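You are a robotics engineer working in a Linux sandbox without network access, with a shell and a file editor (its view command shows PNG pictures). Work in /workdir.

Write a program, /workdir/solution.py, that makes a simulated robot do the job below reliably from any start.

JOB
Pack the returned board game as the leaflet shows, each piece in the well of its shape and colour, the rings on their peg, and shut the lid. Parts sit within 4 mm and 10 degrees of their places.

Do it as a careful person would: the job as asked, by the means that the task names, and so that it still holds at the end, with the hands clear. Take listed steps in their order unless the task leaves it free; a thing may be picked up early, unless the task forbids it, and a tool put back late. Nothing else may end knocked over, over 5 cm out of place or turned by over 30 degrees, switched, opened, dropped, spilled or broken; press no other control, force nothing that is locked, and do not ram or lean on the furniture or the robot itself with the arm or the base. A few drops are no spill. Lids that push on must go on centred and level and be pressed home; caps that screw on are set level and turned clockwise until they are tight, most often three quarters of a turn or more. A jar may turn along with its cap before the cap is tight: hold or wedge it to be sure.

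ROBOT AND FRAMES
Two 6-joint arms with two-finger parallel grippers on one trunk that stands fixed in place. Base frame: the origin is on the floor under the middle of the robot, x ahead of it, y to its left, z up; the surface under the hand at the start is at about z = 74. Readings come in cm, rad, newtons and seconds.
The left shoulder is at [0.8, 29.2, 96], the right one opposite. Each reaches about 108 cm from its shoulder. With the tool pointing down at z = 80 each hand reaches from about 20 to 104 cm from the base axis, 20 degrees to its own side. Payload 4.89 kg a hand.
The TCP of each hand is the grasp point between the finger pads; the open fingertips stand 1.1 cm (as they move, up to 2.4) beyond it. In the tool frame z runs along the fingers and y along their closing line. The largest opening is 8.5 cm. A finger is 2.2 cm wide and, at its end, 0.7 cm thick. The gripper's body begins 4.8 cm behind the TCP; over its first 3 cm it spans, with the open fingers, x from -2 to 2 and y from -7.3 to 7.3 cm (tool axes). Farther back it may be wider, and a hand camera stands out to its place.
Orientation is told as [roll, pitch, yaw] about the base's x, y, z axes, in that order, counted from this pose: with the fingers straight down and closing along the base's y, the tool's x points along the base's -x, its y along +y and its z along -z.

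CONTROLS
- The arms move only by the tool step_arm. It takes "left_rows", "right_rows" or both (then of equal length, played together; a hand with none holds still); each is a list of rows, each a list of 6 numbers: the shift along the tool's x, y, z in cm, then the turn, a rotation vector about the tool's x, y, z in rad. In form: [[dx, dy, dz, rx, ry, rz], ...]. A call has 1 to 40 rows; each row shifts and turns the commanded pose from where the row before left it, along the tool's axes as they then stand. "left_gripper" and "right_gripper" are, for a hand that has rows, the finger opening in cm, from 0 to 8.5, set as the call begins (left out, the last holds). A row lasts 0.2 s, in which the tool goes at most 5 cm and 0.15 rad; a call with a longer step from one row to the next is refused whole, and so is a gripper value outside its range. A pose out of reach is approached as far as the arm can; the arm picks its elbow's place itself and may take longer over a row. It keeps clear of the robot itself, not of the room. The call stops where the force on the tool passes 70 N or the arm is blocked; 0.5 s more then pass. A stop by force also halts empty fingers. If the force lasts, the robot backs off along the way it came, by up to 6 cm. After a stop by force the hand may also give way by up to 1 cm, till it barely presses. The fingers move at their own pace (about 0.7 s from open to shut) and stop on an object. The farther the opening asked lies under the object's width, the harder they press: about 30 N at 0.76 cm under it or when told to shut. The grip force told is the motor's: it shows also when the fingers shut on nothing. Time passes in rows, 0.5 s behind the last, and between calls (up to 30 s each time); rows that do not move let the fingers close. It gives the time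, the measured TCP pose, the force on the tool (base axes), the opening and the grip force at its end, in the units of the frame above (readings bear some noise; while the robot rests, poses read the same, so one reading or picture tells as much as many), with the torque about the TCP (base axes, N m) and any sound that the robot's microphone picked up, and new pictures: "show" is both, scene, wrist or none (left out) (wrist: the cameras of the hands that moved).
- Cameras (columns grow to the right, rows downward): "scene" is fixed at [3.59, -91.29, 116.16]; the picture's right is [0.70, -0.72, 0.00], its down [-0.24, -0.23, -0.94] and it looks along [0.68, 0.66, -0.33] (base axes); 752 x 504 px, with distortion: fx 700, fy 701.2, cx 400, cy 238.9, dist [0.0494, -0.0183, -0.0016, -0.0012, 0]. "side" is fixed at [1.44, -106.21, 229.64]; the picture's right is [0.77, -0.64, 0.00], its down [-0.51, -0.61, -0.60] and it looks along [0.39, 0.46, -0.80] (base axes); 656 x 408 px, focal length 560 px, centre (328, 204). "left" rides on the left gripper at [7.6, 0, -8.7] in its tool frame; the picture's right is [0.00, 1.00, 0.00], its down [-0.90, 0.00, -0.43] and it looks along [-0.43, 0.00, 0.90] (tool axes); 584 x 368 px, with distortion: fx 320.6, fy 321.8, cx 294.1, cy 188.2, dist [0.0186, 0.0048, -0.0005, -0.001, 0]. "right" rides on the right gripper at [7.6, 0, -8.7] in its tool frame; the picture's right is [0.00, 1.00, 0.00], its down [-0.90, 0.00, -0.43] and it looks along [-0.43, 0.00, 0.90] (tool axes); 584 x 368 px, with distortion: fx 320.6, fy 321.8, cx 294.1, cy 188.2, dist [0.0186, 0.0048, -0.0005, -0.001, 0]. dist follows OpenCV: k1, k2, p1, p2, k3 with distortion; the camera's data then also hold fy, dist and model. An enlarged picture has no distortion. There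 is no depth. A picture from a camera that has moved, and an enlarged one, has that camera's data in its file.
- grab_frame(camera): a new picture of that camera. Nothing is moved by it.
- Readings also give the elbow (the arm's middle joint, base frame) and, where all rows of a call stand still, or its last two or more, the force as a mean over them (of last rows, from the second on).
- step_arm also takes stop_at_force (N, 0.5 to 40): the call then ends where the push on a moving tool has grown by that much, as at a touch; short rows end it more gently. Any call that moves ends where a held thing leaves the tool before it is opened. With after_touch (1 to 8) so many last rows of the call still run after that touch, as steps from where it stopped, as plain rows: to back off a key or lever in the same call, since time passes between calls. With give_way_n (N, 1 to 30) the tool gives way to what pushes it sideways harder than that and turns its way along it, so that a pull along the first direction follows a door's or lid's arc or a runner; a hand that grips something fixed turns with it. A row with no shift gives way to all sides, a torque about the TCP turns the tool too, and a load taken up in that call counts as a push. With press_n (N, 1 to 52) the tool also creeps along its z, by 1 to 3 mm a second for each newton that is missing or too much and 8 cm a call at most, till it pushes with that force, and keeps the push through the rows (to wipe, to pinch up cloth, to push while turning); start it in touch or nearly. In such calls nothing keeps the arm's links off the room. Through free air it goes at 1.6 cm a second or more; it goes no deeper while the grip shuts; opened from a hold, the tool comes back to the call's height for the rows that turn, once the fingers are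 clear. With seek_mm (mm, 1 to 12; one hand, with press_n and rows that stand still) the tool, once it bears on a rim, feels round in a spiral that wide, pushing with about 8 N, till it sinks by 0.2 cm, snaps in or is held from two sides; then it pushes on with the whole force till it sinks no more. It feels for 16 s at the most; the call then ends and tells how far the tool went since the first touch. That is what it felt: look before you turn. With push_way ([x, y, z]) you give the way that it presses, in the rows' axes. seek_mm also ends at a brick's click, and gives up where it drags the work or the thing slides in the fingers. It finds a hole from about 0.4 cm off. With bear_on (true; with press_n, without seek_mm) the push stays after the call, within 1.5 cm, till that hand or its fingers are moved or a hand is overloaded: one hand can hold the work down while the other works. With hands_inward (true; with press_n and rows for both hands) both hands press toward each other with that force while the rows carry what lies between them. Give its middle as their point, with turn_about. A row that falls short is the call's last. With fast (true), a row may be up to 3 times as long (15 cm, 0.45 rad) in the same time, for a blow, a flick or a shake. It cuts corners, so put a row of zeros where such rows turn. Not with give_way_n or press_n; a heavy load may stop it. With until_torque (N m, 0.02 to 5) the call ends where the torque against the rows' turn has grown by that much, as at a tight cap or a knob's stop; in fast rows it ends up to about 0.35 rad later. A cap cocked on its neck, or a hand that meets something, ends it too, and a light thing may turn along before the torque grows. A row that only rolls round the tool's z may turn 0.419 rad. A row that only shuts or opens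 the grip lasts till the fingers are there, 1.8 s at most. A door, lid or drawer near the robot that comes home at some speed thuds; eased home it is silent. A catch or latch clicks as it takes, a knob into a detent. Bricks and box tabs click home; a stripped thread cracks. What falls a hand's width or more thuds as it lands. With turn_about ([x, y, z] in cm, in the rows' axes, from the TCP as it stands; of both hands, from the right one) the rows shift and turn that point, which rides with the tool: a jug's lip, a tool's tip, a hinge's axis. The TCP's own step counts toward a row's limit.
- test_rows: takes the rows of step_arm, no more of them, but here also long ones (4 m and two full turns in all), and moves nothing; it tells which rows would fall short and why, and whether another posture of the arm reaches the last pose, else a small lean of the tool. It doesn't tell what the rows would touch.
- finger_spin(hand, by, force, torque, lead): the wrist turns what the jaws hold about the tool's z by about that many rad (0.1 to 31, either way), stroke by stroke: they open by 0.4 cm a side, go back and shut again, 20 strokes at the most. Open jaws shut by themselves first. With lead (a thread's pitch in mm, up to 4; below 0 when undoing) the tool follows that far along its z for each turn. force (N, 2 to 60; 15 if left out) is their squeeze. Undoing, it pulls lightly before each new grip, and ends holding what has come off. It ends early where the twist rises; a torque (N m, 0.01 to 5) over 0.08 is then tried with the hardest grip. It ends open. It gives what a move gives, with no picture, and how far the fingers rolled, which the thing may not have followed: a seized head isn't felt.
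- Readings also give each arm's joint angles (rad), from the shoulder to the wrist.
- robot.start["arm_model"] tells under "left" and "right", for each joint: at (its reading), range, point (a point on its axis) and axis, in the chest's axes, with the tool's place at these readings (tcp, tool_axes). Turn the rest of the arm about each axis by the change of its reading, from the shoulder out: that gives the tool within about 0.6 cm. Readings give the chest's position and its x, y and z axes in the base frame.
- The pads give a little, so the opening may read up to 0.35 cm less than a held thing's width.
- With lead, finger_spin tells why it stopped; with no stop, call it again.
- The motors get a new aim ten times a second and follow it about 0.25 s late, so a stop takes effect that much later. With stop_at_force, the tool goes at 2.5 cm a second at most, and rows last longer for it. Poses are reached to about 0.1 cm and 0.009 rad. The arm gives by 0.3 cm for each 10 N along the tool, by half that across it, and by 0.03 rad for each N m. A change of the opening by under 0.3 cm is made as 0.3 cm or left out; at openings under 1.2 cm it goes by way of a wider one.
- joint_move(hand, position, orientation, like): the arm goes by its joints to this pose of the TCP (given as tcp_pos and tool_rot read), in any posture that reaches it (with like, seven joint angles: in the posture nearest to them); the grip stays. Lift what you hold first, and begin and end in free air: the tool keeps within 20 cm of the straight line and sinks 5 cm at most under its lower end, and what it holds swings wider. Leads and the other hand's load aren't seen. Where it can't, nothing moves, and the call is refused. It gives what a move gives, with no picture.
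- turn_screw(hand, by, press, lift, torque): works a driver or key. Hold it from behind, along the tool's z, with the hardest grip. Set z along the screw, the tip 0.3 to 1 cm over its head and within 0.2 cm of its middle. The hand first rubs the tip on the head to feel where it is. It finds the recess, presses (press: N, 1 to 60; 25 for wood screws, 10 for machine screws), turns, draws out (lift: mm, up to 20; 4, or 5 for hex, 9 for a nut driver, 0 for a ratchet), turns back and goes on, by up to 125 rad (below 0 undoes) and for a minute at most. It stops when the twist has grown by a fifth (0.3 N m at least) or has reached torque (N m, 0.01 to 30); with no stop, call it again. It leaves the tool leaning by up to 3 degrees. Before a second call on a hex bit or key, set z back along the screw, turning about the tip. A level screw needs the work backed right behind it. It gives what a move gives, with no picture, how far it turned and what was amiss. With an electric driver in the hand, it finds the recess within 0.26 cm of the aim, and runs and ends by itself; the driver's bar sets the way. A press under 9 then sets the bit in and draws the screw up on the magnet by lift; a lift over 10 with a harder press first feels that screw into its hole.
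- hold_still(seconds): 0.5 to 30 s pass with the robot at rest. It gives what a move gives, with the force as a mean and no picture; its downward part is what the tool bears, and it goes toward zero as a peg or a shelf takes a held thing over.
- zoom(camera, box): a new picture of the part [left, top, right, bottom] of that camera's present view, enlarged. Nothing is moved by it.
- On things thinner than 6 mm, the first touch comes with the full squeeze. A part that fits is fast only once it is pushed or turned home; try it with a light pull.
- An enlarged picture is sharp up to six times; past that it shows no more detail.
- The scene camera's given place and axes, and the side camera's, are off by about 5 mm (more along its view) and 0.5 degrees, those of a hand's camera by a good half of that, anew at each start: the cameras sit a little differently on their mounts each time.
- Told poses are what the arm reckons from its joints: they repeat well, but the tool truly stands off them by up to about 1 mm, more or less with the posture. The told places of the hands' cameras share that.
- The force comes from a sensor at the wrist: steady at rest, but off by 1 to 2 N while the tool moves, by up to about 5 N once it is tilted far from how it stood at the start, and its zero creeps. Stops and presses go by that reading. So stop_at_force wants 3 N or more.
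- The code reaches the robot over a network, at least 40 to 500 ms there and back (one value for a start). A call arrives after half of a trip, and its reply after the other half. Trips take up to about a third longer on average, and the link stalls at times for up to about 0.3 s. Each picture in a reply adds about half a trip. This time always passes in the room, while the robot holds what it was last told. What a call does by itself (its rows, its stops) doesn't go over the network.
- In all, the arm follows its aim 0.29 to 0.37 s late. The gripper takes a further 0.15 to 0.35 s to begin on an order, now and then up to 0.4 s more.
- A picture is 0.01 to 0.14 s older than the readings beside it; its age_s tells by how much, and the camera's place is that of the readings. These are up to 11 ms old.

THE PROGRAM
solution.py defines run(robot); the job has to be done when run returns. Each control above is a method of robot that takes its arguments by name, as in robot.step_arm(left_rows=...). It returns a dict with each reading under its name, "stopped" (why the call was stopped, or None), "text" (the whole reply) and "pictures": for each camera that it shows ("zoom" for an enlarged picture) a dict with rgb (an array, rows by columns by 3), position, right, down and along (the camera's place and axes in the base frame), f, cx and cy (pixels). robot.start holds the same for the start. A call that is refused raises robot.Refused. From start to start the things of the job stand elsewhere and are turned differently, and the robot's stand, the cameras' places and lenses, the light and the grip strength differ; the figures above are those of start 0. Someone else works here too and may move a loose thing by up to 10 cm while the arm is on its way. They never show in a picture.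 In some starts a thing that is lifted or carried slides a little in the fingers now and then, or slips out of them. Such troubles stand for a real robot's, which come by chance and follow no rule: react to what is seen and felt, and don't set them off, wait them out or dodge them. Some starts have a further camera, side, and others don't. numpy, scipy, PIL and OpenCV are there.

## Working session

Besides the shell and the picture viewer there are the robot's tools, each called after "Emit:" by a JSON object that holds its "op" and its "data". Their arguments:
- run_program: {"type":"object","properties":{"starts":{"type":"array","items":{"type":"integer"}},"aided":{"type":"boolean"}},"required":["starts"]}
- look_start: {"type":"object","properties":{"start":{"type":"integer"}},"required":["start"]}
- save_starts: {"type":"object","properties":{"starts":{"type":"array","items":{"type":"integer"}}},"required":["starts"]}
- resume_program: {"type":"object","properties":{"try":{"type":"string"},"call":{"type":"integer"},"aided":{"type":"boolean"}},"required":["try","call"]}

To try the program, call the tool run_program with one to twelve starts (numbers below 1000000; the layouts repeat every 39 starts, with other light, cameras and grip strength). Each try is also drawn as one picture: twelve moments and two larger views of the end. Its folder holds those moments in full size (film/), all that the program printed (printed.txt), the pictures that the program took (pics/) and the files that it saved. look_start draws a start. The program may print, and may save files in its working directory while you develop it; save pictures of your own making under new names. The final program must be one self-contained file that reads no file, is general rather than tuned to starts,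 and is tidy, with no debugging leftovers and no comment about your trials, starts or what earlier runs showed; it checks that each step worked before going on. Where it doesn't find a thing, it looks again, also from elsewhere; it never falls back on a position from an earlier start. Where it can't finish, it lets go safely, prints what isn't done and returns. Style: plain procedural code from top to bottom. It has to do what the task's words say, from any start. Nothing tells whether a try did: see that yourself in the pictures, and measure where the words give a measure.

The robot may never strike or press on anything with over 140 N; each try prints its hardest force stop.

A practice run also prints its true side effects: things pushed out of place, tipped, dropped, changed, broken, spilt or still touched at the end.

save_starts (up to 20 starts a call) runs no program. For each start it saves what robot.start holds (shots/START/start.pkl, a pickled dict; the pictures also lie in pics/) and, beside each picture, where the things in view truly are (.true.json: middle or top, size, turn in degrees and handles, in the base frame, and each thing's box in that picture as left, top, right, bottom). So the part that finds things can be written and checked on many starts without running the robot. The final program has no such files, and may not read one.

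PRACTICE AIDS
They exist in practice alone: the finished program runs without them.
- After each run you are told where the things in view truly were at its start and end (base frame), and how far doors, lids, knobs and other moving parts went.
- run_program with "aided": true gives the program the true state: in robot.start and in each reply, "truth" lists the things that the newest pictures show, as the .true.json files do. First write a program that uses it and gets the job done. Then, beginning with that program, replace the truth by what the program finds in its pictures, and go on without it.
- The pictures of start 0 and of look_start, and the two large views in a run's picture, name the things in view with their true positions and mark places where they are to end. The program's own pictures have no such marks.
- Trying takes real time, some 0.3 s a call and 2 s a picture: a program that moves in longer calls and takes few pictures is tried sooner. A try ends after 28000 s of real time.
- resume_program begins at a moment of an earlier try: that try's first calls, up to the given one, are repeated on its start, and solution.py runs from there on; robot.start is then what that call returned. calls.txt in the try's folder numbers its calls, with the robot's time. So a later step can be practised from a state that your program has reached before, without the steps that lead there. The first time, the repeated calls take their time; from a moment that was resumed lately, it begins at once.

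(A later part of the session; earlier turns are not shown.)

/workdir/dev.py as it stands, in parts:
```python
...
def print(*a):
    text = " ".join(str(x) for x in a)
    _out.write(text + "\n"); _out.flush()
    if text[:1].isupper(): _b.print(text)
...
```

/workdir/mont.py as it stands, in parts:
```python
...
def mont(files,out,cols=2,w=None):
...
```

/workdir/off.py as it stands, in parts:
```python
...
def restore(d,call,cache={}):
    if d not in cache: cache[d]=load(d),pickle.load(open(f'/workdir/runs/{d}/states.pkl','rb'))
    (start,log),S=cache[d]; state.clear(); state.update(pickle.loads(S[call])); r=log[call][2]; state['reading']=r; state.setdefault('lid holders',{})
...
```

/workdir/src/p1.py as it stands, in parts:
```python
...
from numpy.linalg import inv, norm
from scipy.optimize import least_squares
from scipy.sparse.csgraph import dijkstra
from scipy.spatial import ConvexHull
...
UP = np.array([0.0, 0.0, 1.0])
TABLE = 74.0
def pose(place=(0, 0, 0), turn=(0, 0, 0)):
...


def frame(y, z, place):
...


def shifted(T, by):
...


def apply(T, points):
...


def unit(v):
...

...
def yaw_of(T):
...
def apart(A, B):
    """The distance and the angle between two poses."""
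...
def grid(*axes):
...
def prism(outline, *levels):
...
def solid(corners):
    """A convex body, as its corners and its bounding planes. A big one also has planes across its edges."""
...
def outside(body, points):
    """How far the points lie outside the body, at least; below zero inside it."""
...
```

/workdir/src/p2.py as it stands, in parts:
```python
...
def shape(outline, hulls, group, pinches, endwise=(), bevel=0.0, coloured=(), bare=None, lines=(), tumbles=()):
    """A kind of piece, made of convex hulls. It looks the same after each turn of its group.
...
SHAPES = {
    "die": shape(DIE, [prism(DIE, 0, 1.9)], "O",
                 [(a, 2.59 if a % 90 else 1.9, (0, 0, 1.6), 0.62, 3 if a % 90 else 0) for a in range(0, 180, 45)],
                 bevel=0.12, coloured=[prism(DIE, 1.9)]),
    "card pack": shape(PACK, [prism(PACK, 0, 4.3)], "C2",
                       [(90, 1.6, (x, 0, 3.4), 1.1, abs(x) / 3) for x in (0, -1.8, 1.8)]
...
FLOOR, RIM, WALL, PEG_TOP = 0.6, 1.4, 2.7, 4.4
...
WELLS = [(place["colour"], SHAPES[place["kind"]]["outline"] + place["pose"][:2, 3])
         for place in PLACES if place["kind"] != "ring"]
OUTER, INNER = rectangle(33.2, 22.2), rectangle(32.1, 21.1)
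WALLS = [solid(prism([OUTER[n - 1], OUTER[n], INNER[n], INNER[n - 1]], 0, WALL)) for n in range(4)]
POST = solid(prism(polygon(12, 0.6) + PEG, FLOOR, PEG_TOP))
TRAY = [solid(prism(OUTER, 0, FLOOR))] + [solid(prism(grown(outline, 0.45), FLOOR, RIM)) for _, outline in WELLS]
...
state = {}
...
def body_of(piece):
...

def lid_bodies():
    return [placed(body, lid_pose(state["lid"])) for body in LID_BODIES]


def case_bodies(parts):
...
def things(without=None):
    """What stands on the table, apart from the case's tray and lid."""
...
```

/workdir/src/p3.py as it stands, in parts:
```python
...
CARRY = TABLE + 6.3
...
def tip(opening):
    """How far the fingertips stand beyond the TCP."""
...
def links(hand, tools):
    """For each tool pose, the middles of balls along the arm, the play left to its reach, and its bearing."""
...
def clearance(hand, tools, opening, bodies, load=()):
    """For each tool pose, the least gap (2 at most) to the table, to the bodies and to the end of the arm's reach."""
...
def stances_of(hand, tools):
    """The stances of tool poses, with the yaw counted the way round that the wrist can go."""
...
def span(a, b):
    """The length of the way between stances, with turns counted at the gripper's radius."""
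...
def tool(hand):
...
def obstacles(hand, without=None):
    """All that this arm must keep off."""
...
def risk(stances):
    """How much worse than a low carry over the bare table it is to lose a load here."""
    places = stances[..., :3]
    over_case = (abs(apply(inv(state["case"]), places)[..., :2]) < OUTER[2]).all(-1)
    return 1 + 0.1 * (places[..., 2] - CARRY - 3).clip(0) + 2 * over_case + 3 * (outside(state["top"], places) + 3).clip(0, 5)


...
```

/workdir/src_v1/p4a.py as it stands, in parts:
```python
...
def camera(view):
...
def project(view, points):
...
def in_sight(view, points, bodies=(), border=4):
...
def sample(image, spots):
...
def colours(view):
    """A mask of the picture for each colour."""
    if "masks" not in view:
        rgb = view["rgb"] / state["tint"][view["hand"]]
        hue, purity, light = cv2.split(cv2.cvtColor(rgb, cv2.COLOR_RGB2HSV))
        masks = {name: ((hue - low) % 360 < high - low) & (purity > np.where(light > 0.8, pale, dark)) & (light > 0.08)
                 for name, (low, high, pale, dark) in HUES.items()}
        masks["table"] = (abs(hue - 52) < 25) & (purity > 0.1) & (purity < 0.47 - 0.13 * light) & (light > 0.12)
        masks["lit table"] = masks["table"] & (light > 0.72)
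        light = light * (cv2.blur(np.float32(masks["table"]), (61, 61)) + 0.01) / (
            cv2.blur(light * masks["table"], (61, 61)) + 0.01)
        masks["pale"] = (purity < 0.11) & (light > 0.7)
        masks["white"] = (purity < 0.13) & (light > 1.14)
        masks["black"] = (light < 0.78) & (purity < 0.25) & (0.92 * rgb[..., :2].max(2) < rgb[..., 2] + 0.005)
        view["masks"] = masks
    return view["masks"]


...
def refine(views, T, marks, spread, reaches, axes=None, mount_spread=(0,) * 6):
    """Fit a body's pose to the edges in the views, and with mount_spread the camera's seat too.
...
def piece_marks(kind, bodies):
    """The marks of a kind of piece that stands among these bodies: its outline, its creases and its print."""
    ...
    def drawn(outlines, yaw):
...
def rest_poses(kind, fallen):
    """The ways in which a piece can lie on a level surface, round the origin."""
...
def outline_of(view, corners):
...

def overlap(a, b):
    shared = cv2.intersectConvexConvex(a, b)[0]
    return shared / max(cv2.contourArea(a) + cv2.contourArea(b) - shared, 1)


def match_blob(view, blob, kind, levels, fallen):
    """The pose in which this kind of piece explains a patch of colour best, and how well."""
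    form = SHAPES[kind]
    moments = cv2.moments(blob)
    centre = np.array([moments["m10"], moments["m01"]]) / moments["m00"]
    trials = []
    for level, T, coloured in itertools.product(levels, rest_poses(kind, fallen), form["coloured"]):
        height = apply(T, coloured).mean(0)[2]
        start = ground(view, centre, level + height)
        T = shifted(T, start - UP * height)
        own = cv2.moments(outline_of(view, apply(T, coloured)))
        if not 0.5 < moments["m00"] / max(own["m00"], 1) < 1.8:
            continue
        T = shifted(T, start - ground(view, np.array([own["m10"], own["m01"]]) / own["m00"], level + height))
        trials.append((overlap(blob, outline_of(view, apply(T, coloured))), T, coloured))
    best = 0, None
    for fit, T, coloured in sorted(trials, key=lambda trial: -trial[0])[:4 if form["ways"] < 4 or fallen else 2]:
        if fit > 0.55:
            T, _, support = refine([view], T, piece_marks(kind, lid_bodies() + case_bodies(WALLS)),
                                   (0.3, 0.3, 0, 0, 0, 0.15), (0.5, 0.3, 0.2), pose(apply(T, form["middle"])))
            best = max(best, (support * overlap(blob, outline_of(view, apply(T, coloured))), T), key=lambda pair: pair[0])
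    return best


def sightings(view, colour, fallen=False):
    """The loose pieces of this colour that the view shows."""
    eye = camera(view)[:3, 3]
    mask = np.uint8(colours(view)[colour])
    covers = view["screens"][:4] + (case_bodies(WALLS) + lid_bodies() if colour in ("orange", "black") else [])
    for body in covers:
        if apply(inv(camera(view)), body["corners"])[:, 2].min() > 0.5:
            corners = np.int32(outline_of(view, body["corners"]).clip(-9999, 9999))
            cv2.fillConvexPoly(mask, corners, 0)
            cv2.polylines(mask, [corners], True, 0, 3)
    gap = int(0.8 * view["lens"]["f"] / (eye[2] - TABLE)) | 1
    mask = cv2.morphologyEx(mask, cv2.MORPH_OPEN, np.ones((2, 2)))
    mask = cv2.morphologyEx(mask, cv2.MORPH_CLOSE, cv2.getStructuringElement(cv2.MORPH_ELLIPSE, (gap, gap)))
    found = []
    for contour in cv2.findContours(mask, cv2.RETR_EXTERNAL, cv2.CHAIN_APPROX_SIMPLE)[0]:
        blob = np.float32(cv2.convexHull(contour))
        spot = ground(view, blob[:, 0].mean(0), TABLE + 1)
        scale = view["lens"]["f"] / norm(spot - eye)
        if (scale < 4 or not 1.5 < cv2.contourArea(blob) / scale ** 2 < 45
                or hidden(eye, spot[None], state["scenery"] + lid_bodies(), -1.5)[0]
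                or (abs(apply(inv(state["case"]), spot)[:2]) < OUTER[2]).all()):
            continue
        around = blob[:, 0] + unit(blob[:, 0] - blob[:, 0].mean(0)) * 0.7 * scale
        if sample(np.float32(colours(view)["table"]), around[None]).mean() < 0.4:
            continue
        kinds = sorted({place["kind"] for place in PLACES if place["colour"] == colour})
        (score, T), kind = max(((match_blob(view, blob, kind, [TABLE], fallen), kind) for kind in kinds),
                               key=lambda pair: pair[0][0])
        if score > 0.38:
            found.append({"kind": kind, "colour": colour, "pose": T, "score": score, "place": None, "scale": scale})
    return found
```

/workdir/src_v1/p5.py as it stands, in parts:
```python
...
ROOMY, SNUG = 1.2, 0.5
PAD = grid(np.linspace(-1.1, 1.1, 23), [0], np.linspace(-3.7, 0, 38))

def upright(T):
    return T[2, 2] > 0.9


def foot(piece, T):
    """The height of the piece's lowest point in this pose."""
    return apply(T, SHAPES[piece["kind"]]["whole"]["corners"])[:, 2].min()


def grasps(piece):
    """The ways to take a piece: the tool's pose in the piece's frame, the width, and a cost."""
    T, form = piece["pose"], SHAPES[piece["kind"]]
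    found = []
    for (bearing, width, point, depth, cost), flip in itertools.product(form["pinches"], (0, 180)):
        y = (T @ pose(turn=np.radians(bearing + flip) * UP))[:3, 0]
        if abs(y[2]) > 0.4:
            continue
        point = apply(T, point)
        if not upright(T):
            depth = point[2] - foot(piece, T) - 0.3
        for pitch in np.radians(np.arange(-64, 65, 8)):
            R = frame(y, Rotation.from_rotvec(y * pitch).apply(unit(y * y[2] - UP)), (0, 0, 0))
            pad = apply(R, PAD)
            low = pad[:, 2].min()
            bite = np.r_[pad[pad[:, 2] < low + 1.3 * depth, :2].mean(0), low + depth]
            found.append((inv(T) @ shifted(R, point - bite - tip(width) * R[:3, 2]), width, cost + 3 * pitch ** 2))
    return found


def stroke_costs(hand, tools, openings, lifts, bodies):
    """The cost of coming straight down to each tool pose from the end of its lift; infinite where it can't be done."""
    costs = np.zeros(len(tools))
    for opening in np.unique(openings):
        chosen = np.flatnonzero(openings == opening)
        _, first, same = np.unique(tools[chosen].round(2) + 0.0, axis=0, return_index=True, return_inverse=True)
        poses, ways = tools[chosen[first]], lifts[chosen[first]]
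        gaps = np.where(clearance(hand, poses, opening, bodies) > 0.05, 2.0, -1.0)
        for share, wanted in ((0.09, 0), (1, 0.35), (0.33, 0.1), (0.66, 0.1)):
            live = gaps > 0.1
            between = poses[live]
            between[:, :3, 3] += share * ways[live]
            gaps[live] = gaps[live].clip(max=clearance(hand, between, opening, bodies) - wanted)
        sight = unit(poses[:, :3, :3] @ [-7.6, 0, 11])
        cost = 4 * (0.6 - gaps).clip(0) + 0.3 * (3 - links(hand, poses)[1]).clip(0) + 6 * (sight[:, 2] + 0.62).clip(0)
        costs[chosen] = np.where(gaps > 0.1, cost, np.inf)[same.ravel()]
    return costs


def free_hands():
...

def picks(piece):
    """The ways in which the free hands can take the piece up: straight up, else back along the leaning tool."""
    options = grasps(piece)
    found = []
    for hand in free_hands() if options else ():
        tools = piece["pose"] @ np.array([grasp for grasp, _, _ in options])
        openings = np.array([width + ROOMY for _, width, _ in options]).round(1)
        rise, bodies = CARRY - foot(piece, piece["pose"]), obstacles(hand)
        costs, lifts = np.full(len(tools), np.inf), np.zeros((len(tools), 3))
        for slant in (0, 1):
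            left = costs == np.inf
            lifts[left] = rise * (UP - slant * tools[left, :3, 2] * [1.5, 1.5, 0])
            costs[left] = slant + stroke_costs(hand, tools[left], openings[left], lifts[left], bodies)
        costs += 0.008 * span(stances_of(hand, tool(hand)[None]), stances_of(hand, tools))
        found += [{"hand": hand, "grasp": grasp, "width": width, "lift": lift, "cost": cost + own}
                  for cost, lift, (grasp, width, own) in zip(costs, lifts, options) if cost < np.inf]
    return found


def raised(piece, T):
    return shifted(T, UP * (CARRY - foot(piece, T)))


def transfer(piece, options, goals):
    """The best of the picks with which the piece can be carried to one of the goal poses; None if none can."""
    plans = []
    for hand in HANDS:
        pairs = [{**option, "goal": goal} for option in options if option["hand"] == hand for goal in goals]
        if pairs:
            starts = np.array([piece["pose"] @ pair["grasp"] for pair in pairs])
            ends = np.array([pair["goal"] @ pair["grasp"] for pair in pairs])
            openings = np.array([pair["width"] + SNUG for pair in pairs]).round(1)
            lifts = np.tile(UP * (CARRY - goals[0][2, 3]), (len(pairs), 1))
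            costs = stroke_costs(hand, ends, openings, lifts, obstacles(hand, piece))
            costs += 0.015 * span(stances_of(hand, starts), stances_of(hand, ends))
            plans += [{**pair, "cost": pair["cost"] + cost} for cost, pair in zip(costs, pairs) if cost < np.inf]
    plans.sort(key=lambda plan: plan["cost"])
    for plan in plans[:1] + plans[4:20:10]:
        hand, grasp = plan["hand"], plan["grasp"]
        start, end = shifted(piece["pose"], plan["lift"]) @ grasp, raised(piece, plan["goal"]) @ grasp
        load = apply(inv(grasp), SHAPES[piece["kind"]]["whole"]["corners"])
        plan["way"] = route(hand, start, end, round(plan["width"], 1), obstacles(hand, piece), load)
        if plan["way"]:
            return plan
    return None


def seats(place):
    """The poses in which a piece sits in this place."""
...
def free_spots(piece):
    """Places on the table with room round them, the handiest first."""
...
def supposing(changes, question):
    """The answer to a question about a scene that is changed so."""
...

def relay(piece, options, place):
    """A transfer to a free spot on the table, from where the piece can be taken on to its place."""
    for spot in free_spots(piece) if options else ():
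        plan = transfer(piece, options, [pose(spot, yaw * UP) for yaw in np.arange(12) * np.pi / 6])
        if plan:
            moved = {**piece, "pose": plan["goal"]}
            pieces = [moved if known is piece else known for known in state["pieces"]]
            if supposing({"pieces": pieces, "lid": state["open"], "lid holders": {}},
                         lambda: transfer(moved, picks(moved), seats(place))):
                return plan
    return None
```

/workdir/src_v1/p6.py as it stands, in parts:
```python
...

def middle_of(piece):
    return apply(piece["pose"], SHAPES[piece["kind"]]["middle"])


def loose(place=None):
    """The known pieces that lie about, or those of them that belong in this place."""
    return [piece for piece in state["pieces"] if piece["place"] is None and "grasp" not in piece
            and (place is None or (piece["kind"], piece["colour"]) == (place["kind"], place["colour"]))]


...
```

```bash
cd /workdir && cat > ed.py <<'E'
def sub(f,a,b,n=1):
    f='/workdir/src/'+f; s=open(f).read(); assert s.count(a)>=1,(f,a); assert n==0 or s.count(a)==n,(f,a,s.count(a)); open(f,'w').write(s.replace(a,b))
def between(f,a,b,new):
    f='/workdir/src/'+f; s=open(f).read(); i=s.index(a); j=s.index(b,i) if b else len(s); open(f,'w').write(s[:i]+new+s[j:])
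E
python3 - <<'E'
from ed import *
sub('p1.py','from scipy.optimize import least_squares\n','from scipy.ndimage import uniform_filter\n')
sub('p4a.py','''        masks["lit table"] =''','''        masks["grey"] = (purity < 0.13) | (abs(hue - 52) < 35) & (purity < 0.3)
        masks["lit table"] =''')
sub('p4a.py','''def overlap(a, b):''','''def painted(view, bodies):
    """A mask of the picture where these bodies show."""
    mask = np.zeros(view["rgb"].shape[:2], np.uint8)
    for body in bodies:
        if apply(inv(camera(view)), body["corners"])[:, 2].min() > 0.5:
            corners = np.int32(outline_of(view, body["corners"]).clip(-9999, 9999))
            cv2.fillConvexPoly(mask, corners, 1)
            cv2.polylines(mask, [corners], True, 1, 3)
    return mask > 0


def overlap(a, b):''')
between('p4a.py','    mask = np.uint8(colours(view)[colour])','    gap = int(','''    covers = view["screens"][:4] + (case_bodies(WALLS) + lid_bodies() if colour in ("orange", "black") else [])
    mask = np.uint8(colours(view)[colour] & ~painted(view, covers))
''')
sub('p4a.py','''            best = max(best, (support * overlap(blob, outline_of(view, apply(T, coloured))), T), key=lambda pair: pair[0])''',
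'''            fit = support * overlap(blob, outline_of(view, apply(T, coloured))) * (1 if upright(T) else 0.8)
            best = max(best, (fit, T), key=lambda pair: pair[0])''')
sub('p4a.py','def match_blob(view, blob, kind, levels, fallen):','def match_blob(view, blob, kind, fallen):')
sub('p4a.py','''    for level, T, coloured in itertools.product(levels, rest_poses(kind, fallen), form["coloured"]):''','''    for T, coloured in itertools.product(rest_poses(kind, fallen), form["coloured"]):''')
sub('p4a.py','level + height','TABLE + height',2)
sub('p4a.py','match_blob(view, blob, kind, [TABLE], fallen)','match_blob(view, blob, kind, fallen)')
between('p5.py','def upright(T):','def stroke_costs','''def grasps(piece):
    """The ways to take a piece: the tool's pose in the piece's frame, the width, and a cost."""
    T, form = piece["pose"], SHAPES[piece["kind"]]
    found = []
    for (line, width, point, depth, cost), flip in itertools.product(form["pinches"], (1, -1)):
        y = flip * T[:3, :3] @ line
        points = apply(T, [point] if upright(T) else np.unique([point, [*point[:2], form["middle"][2]]], axis=0)[::-1])
        for pitch in np.radians(np.arange(-64, 65, 8)) if abs(y[2]) < 0.45 else ():
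            R = frame(y, Rotation.from_rotvec(y * pitch).apply(unit(y * y[2] - UP)), (0, 0, 0))
            pad = apply(R, PAD)
            low = pad[:, 2].min()
            bites = [(np.r_[pad[pad[:, 2] < low + 1.3 * depth, :2].mean(0), low + depth], 0)] if upright(T) else []
            if not standing(piece):
                bites += [(apply(R, (x, 0, -z)), 2 + abs(x) - 1.5 * z) for x, z in grid((-0.6, 0, 0.6), (0.35, 0.8))]
            found += [(inv(T) @ shifted(R, spot - bite - tip(width) * R[:3, 2]), width,
                       cost + more + n + 3 * pitch ** 2 + 8 * y[2] ** 2)
                      for n, spot in enumerate(points) for bite, more in bites]
    return found


''')
sub('p2.py','''def lid_bodies():''','''def upright(T):
    return T[2, 2] > 0.9


def standing(piece):
    """Whether the piece stands upright on the table."""
    return piece["pose"][2, 2] > 0.999 and abs(piece["pose"][2, 3] - TABLE) < 0.05


def foot(piece, T):
    """The height of the piece's lowest point in this pose."""
    return apply(T, SHAPES[piece["kind"]]["whole"]["corners"])[:, 2].min()


def middle_of(piece):
    return apply(piece["pose"], SHAPES[piece["kind"]]["middle"])


def over_case(points, beyond=0.0):
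    return (abs(apply(inv(state["case"]), points)[..., :2]) < OUTER[2] + beyond).all(-1)


def lid_bodies():''')
between('p6.py','def middle_of','def loose','')
sub('p3.py','''    over_case = (abs(apply(inv(state["case"]), places)[..., :2]) < OUTER[2]).all(-1)
    return 1 + 0.1 * (places[..., 2] - CARRY - 3).clip(0) + 2 * over_case + 3 * (outside(state["top"], places) + 3).clip(0, 5)''',
'''    return (1 + 0.1 * (places[..., 2] - CARRY - 3).clip(0) + 2 * over_case(places)
            + 3 * (outside(state["top"], places) + 3).clip(0, 5))''')
sub('p4a.py','''
                or (abs(apply(inv(state["case"]), spot)[:2]) < OUTER[2]).all()):''',''' or over_case(spot)):''')
sub('p5.py','''0.3 * (3 - links(hand, poses)[1]).clip(0)''','''1.2 * (3 - links(hand, poses)[1]).clip(0)''')
between('p5.py','def picks(piece):','def raised','''def picks(piece):
    """The ways in which the free hands can take the piece up: straight up, else back along the leaning tool."""
    options = grasps(piece)
    found = []
    for hand in free_hands() if options else ():
        tools = piece["pose"] @ np.array([grasp for grasp, _, _ in options])
        widths = np.array([width for _, width, _ in options]).round(1)
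        rise, bodies = CARRY - foot(piece, piece["pose"]), obstacles(hand)
        shuts = np.zeros(len(tools), bool)
        for width in np.unique(widths):
            shuts[widths == width] = clearance(hand, tools[widths == width], width, obstacles(hand, piece)) > 0.05
        costs, lifts, openings = np.full(len(tools), np.inf), np.zeros((len(tools), 3)), widths.copy()
        for room, slant in itertools.product((ROOMY, SNUG), (0, 1)):
            left = shuts & (costs == np.inf)
            lifts[left], openings[left] = rise * (UP - slant * tools[left, :3, 2] * [1.5, 1.5, 0]), widths[left] + room
            costs[left] = slant + 3 * (ROOMY - room) + stroke_costs(
                hand, tools[left], openings[left].round(1), lifts[left], bodies)
        costs += 0.008 * span(stances_of(hand, tool(hand)[None]), stances_of(hand, tools))
        costs += 0.7 * state["tries"] * state["dice"].random(len(costs))
        found += [{"hand": hand, "grasp": grasp, "width": width, "opening": round(opening, 1), "lift": lift, "cost": cost + own}
                  for cost, lift, opening, (grasp, width, own) in zip(costs, lifts, openings, options) if cost < np.inf]
    return found


''')
sub('p5.py','''CARRY - goals[0][2, 3]''','''CARRY - foot(piece, goals[0])''')
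between('p5.py','def relay(',None,'''def relay(piece, options, place):
    """A transfer to a free spot on the table, from where the piece can be taken on to its place.

    It is set upright if that can be done. Else it is laid on its side, if it lies in the case or upside down.
    """
    spots = free_spots(piece) if options else []
    for spot in spots:
        plan = transfer(piece, options, [pose(spot, yaw * UP) for yaw in np.arange(12) * np.pi / 6])
        if plan:
            moved = {**piece, "pose": plan["goal"]}
            pieces = [moved if known is piece else known for known in state["pieces"]]
            if supposing({"pieces": pieces, "lid": state["open"], "lid holders": {}},
                         lambda: transfer(moved, picks(moved), seats(place))):
                return plan
    lying = [T for T in rest_poses(piece["kind"], True) if abs(T[2, 2]) < 0.5][::2]
    for spot in spots[:4] if lying and not upright(piece["pose"]) else ():
        plan = transfer(piece, options, [shifted(T, spot) for T in lying])
        if plan:
            return plan
    return None


''')
E
cat > src/p4b.py <<'E'


def evidence(views, colour, cells):
    """For each view and cell, how much speaks for an unknown piece of this colour: from -1 to 1, and 0 out of sight."""
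    neutral = colour in ("white", "black")
    alike = [body_of(piece) for piece in state["pieces"] if neutral or piece["colour"] == colour]
    alike += case_bodies([body for body, (own, _) in zip(TRAY[1:], WELLS) if neutral or own == colour])
    if colour in ("red", "orange", "yellow", "black"):
        alike += case_bodies(WALLS + [POST]) + lid_bodies()
    weights = []
    for view in views:
        shown = colours(view)[colour]
        if neutral:
            shown = np.where(painted(view, case_bodies([solid(prism(INNER, FLOOR, WALL))])), colours(view)["grey"], shown)
        weight = np.float32(np.where(shown, np.where(painted(view, alike), 0.25, 1), -1))
        weights.append(in_sight(view, cells, things() + lid_bodies())
                       * sample(weight, project(view, cells).reshape(-1, 40, 2)).ravel())
    return np.array(weights)


def taken_up(cells):
    """Which cells lie well inside something else."""
    bodies = case_bodies(WALLS + TRAY[:1]) + lid_bodies() + [body_of(piece) for piece in state["pieces"]]
    taken = cells[:, 2] < TABLE - 0.2
    for body in bodies:
        near = ((cells > body["corners"].min(0)) & (cells < body["corners"].max(0))).all(1)
        taken[near] |= outside(body, cells[near]) < -0.2
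    return taken


def fit_piece(views, piece, spread, reaches=(0.4, 0.25, 0.15)):
    """The pose near the piece's own in which its edges fit the views, and the share of them that fit."""
    T, _, support = refine(views, piece["pose"], piece_marks(piece["kind"], lid_bodies() + things(piece)),
                           spread, reaches, pose(middle_of(piece)))
    return T, support


def settled(kind, T):
    """Of the poses that look the same as T, the most upright; made exact if it stands on the table."""
    T = max((T @ turn for turn in SHAPES[kind]["turns"]), key=lambda P: 10 * P[2, 2] + P[2, 1])
    return pose((*T[:2, 3], TABLE), yaw_of(T) * UP) if T[2, 2] > 0.985 and abs(T[2, 3] - TABLE) < 0.3 else T


def pose_near(views, kind, colour, spot):
    """The pose, any way up, in which such a piece near this spot explains the views best, and how well."""
    form, dice = SHAPES[kind], state["dice"]
    size, step = np.array([48, 48, 40]), 0.2
    origin = np.r_[spot[:2] - 24 * step, TABLE - 0.6]
    cells = origin + step * grid(*map(np.arange, size))
    coloured, taken = evidence(views, colour, cells), taken_up(cells)
    weights = np.stack([coloured, np.interp(coloured, [-1, 0, 0.25, 1], [0.3, 0, 0, -1])], 1).astype(np.float32)
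    rays = [unit(camera(view)[:3, 3] - spot) for view in views]
    looks = max(1, sum(in_sight(view, spot[None])[0] for view in views))

    def merits(middles, turns):
        R = turns.as_matrix()
        points = (form["skin"][:, :3] - form["middle"]) @ R.transpose(0, 2, 1) + middles[:, None]
        index = np.ravel_multi_index(np.moveaxis(np.int32((points - origin) / step + 0.5), -1, 0), size, "clip")
        return 4 * (sum(((ray @ R) @ form["skin"][:, 3:].T).clip(0) * weight[np.int8(form["bare"]), index]
                        for ray, weight in zip(rays, weights)) / looks - taken[index]).mean(1)

    middles, turns = spot + 0.6 * dice.normal(size=(3000, 3)), Rotation.from_quat(dice.normal(size=(3000, 4)))
    best = np.argsort(-merits(middles, turns))[:50]
    for spread in np.geomspace(0.5, 0.05, 14):
        steps = spread * dice.normal(size=(50, 20, 6)) * (np.arange(20) > 0)[:, None]
        parents, steps = np.repeat(best, 20), steps.reshape(-1, 6)
        middles, turns = middles[parents] + steps[:, :3], Rotation.from_rotvec(steps[:, 3:]) * turns[parents]
        scores = merits(middles, turns)
        best = 20 * np.arange(50) + scores.reshape(50, 20).argmax(1)
    starts = []
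    for n in best[np.argsort(-scores[best])]:
        T = pose(middles[n], turns[n].as_rotvec()) @ pose(-form["middle"])
        if len(starts) < 8 and all(min(apart(T @ turn, known)[1] for turn in form["turns"]) > 0.3 for known in starts):
            starts.append(T)
    fits = [fit_piece(views, {"kind": kind, "pose": T}, (0.25, 0.25, 0.25, 0.12, 0.12, 0.12)) for T in starts]
    shares = merits(np.array([apply(T, form["middle"]) for T, _ in fits]), Rotation.from_matrix([T[:3, :3] for T, _ in fits]))
    state["fits"] = sorted([(share + support, share, support, T) for share, (T, support) in zip(shares, fits)], key=lambda e: -e[0])  # DEV
    return max(((settled(kind, T), (share + support) / 2) for share, (T, support) in zip(shares, fits)), key=lambda pair: pair[1])


def locate(views, kind, colour, aim):
    """The best pose for an unknown piece within 20 cm of the aim, on the table or in the case, and how well it fits."""
    cells = np.r_[aim[:2] - 20, TABLE + 0.5] + 0.5 * grid(range(80), range(80), range(10))
    votes = evidence(views, colour, cells).sum(0).clip(0) ** 2 * ~taken_up(cells)
    votes = uniform_filter(votes.reshape(80, 80, 10), 3).ravel() / (1 + norm(cells - aim, axis=1) / 20)
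    best = None, 0
    for _ in range(3):
        spot = cells[votes.argmax()]
        if best[1] < 0.65:
            best = max(best, pose_near(views, kind, colour, spot), key=lambda pair: pair[1])
        votes[norm((cells - spot)[:, :2], axis=1) < 3] = 0
    return best


E
python3 - <<'E'
import re
for f in ['p4a.py','p5.py']:
    s=open('/workdir/src/'+f).read().rstrip('\n')+('\n' if f=='p4a.py' else '\n\n\n'); open('/workdir/src/'+f,'w').write(s)
E
cat > t1.py <<'E'
exec(open('off.py').read())
V=[restore('013_start8',c) for c in (316,318)]
state['dice']=np.random.default_rng(0); state['tries']=0
t=time.time(); T,s=locate(V,'beacon','blue',state['last seen']['blue']); print(time.time()-t,s,inv(state['case'])@T); print([np.round(f[:3],2) for f in state['fits']])
p=dict(kind='beacon',colour='blue',pose=T,place=None); state['pieces'].append(p)
t=time.time(); P=picks(p); print(len(P),time.time()-t)
mont([drawn(v) for v in V],'v/a.png',2,700)
E
export OMP_NUM_THREADS=1; python3 t1.py
```

```text
1.0104875564575195 0.704800581602594 [[ 0.05 -0.24 -0.97 -6.85]
 [-1.   -0.04 -0.05  9.41]
 [-0.03  0.97 -0.25  2.39]
 [ 0.    0.    0.    1.  ]]
[array([1.41, 0.65, 0.76]), array([1.24, 0.67, 0.57]), array([1.2 , 0.72, 0.48]), array([1.08, 0.68, 0.39]), array([1.06, 0.64, 0.43]), array([1.06, 0.67, 0.39]), array([1.02, 0.55, 0.47]), array([0.9 , 0.59, 0.31])]
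0 0.2603623867034912
```

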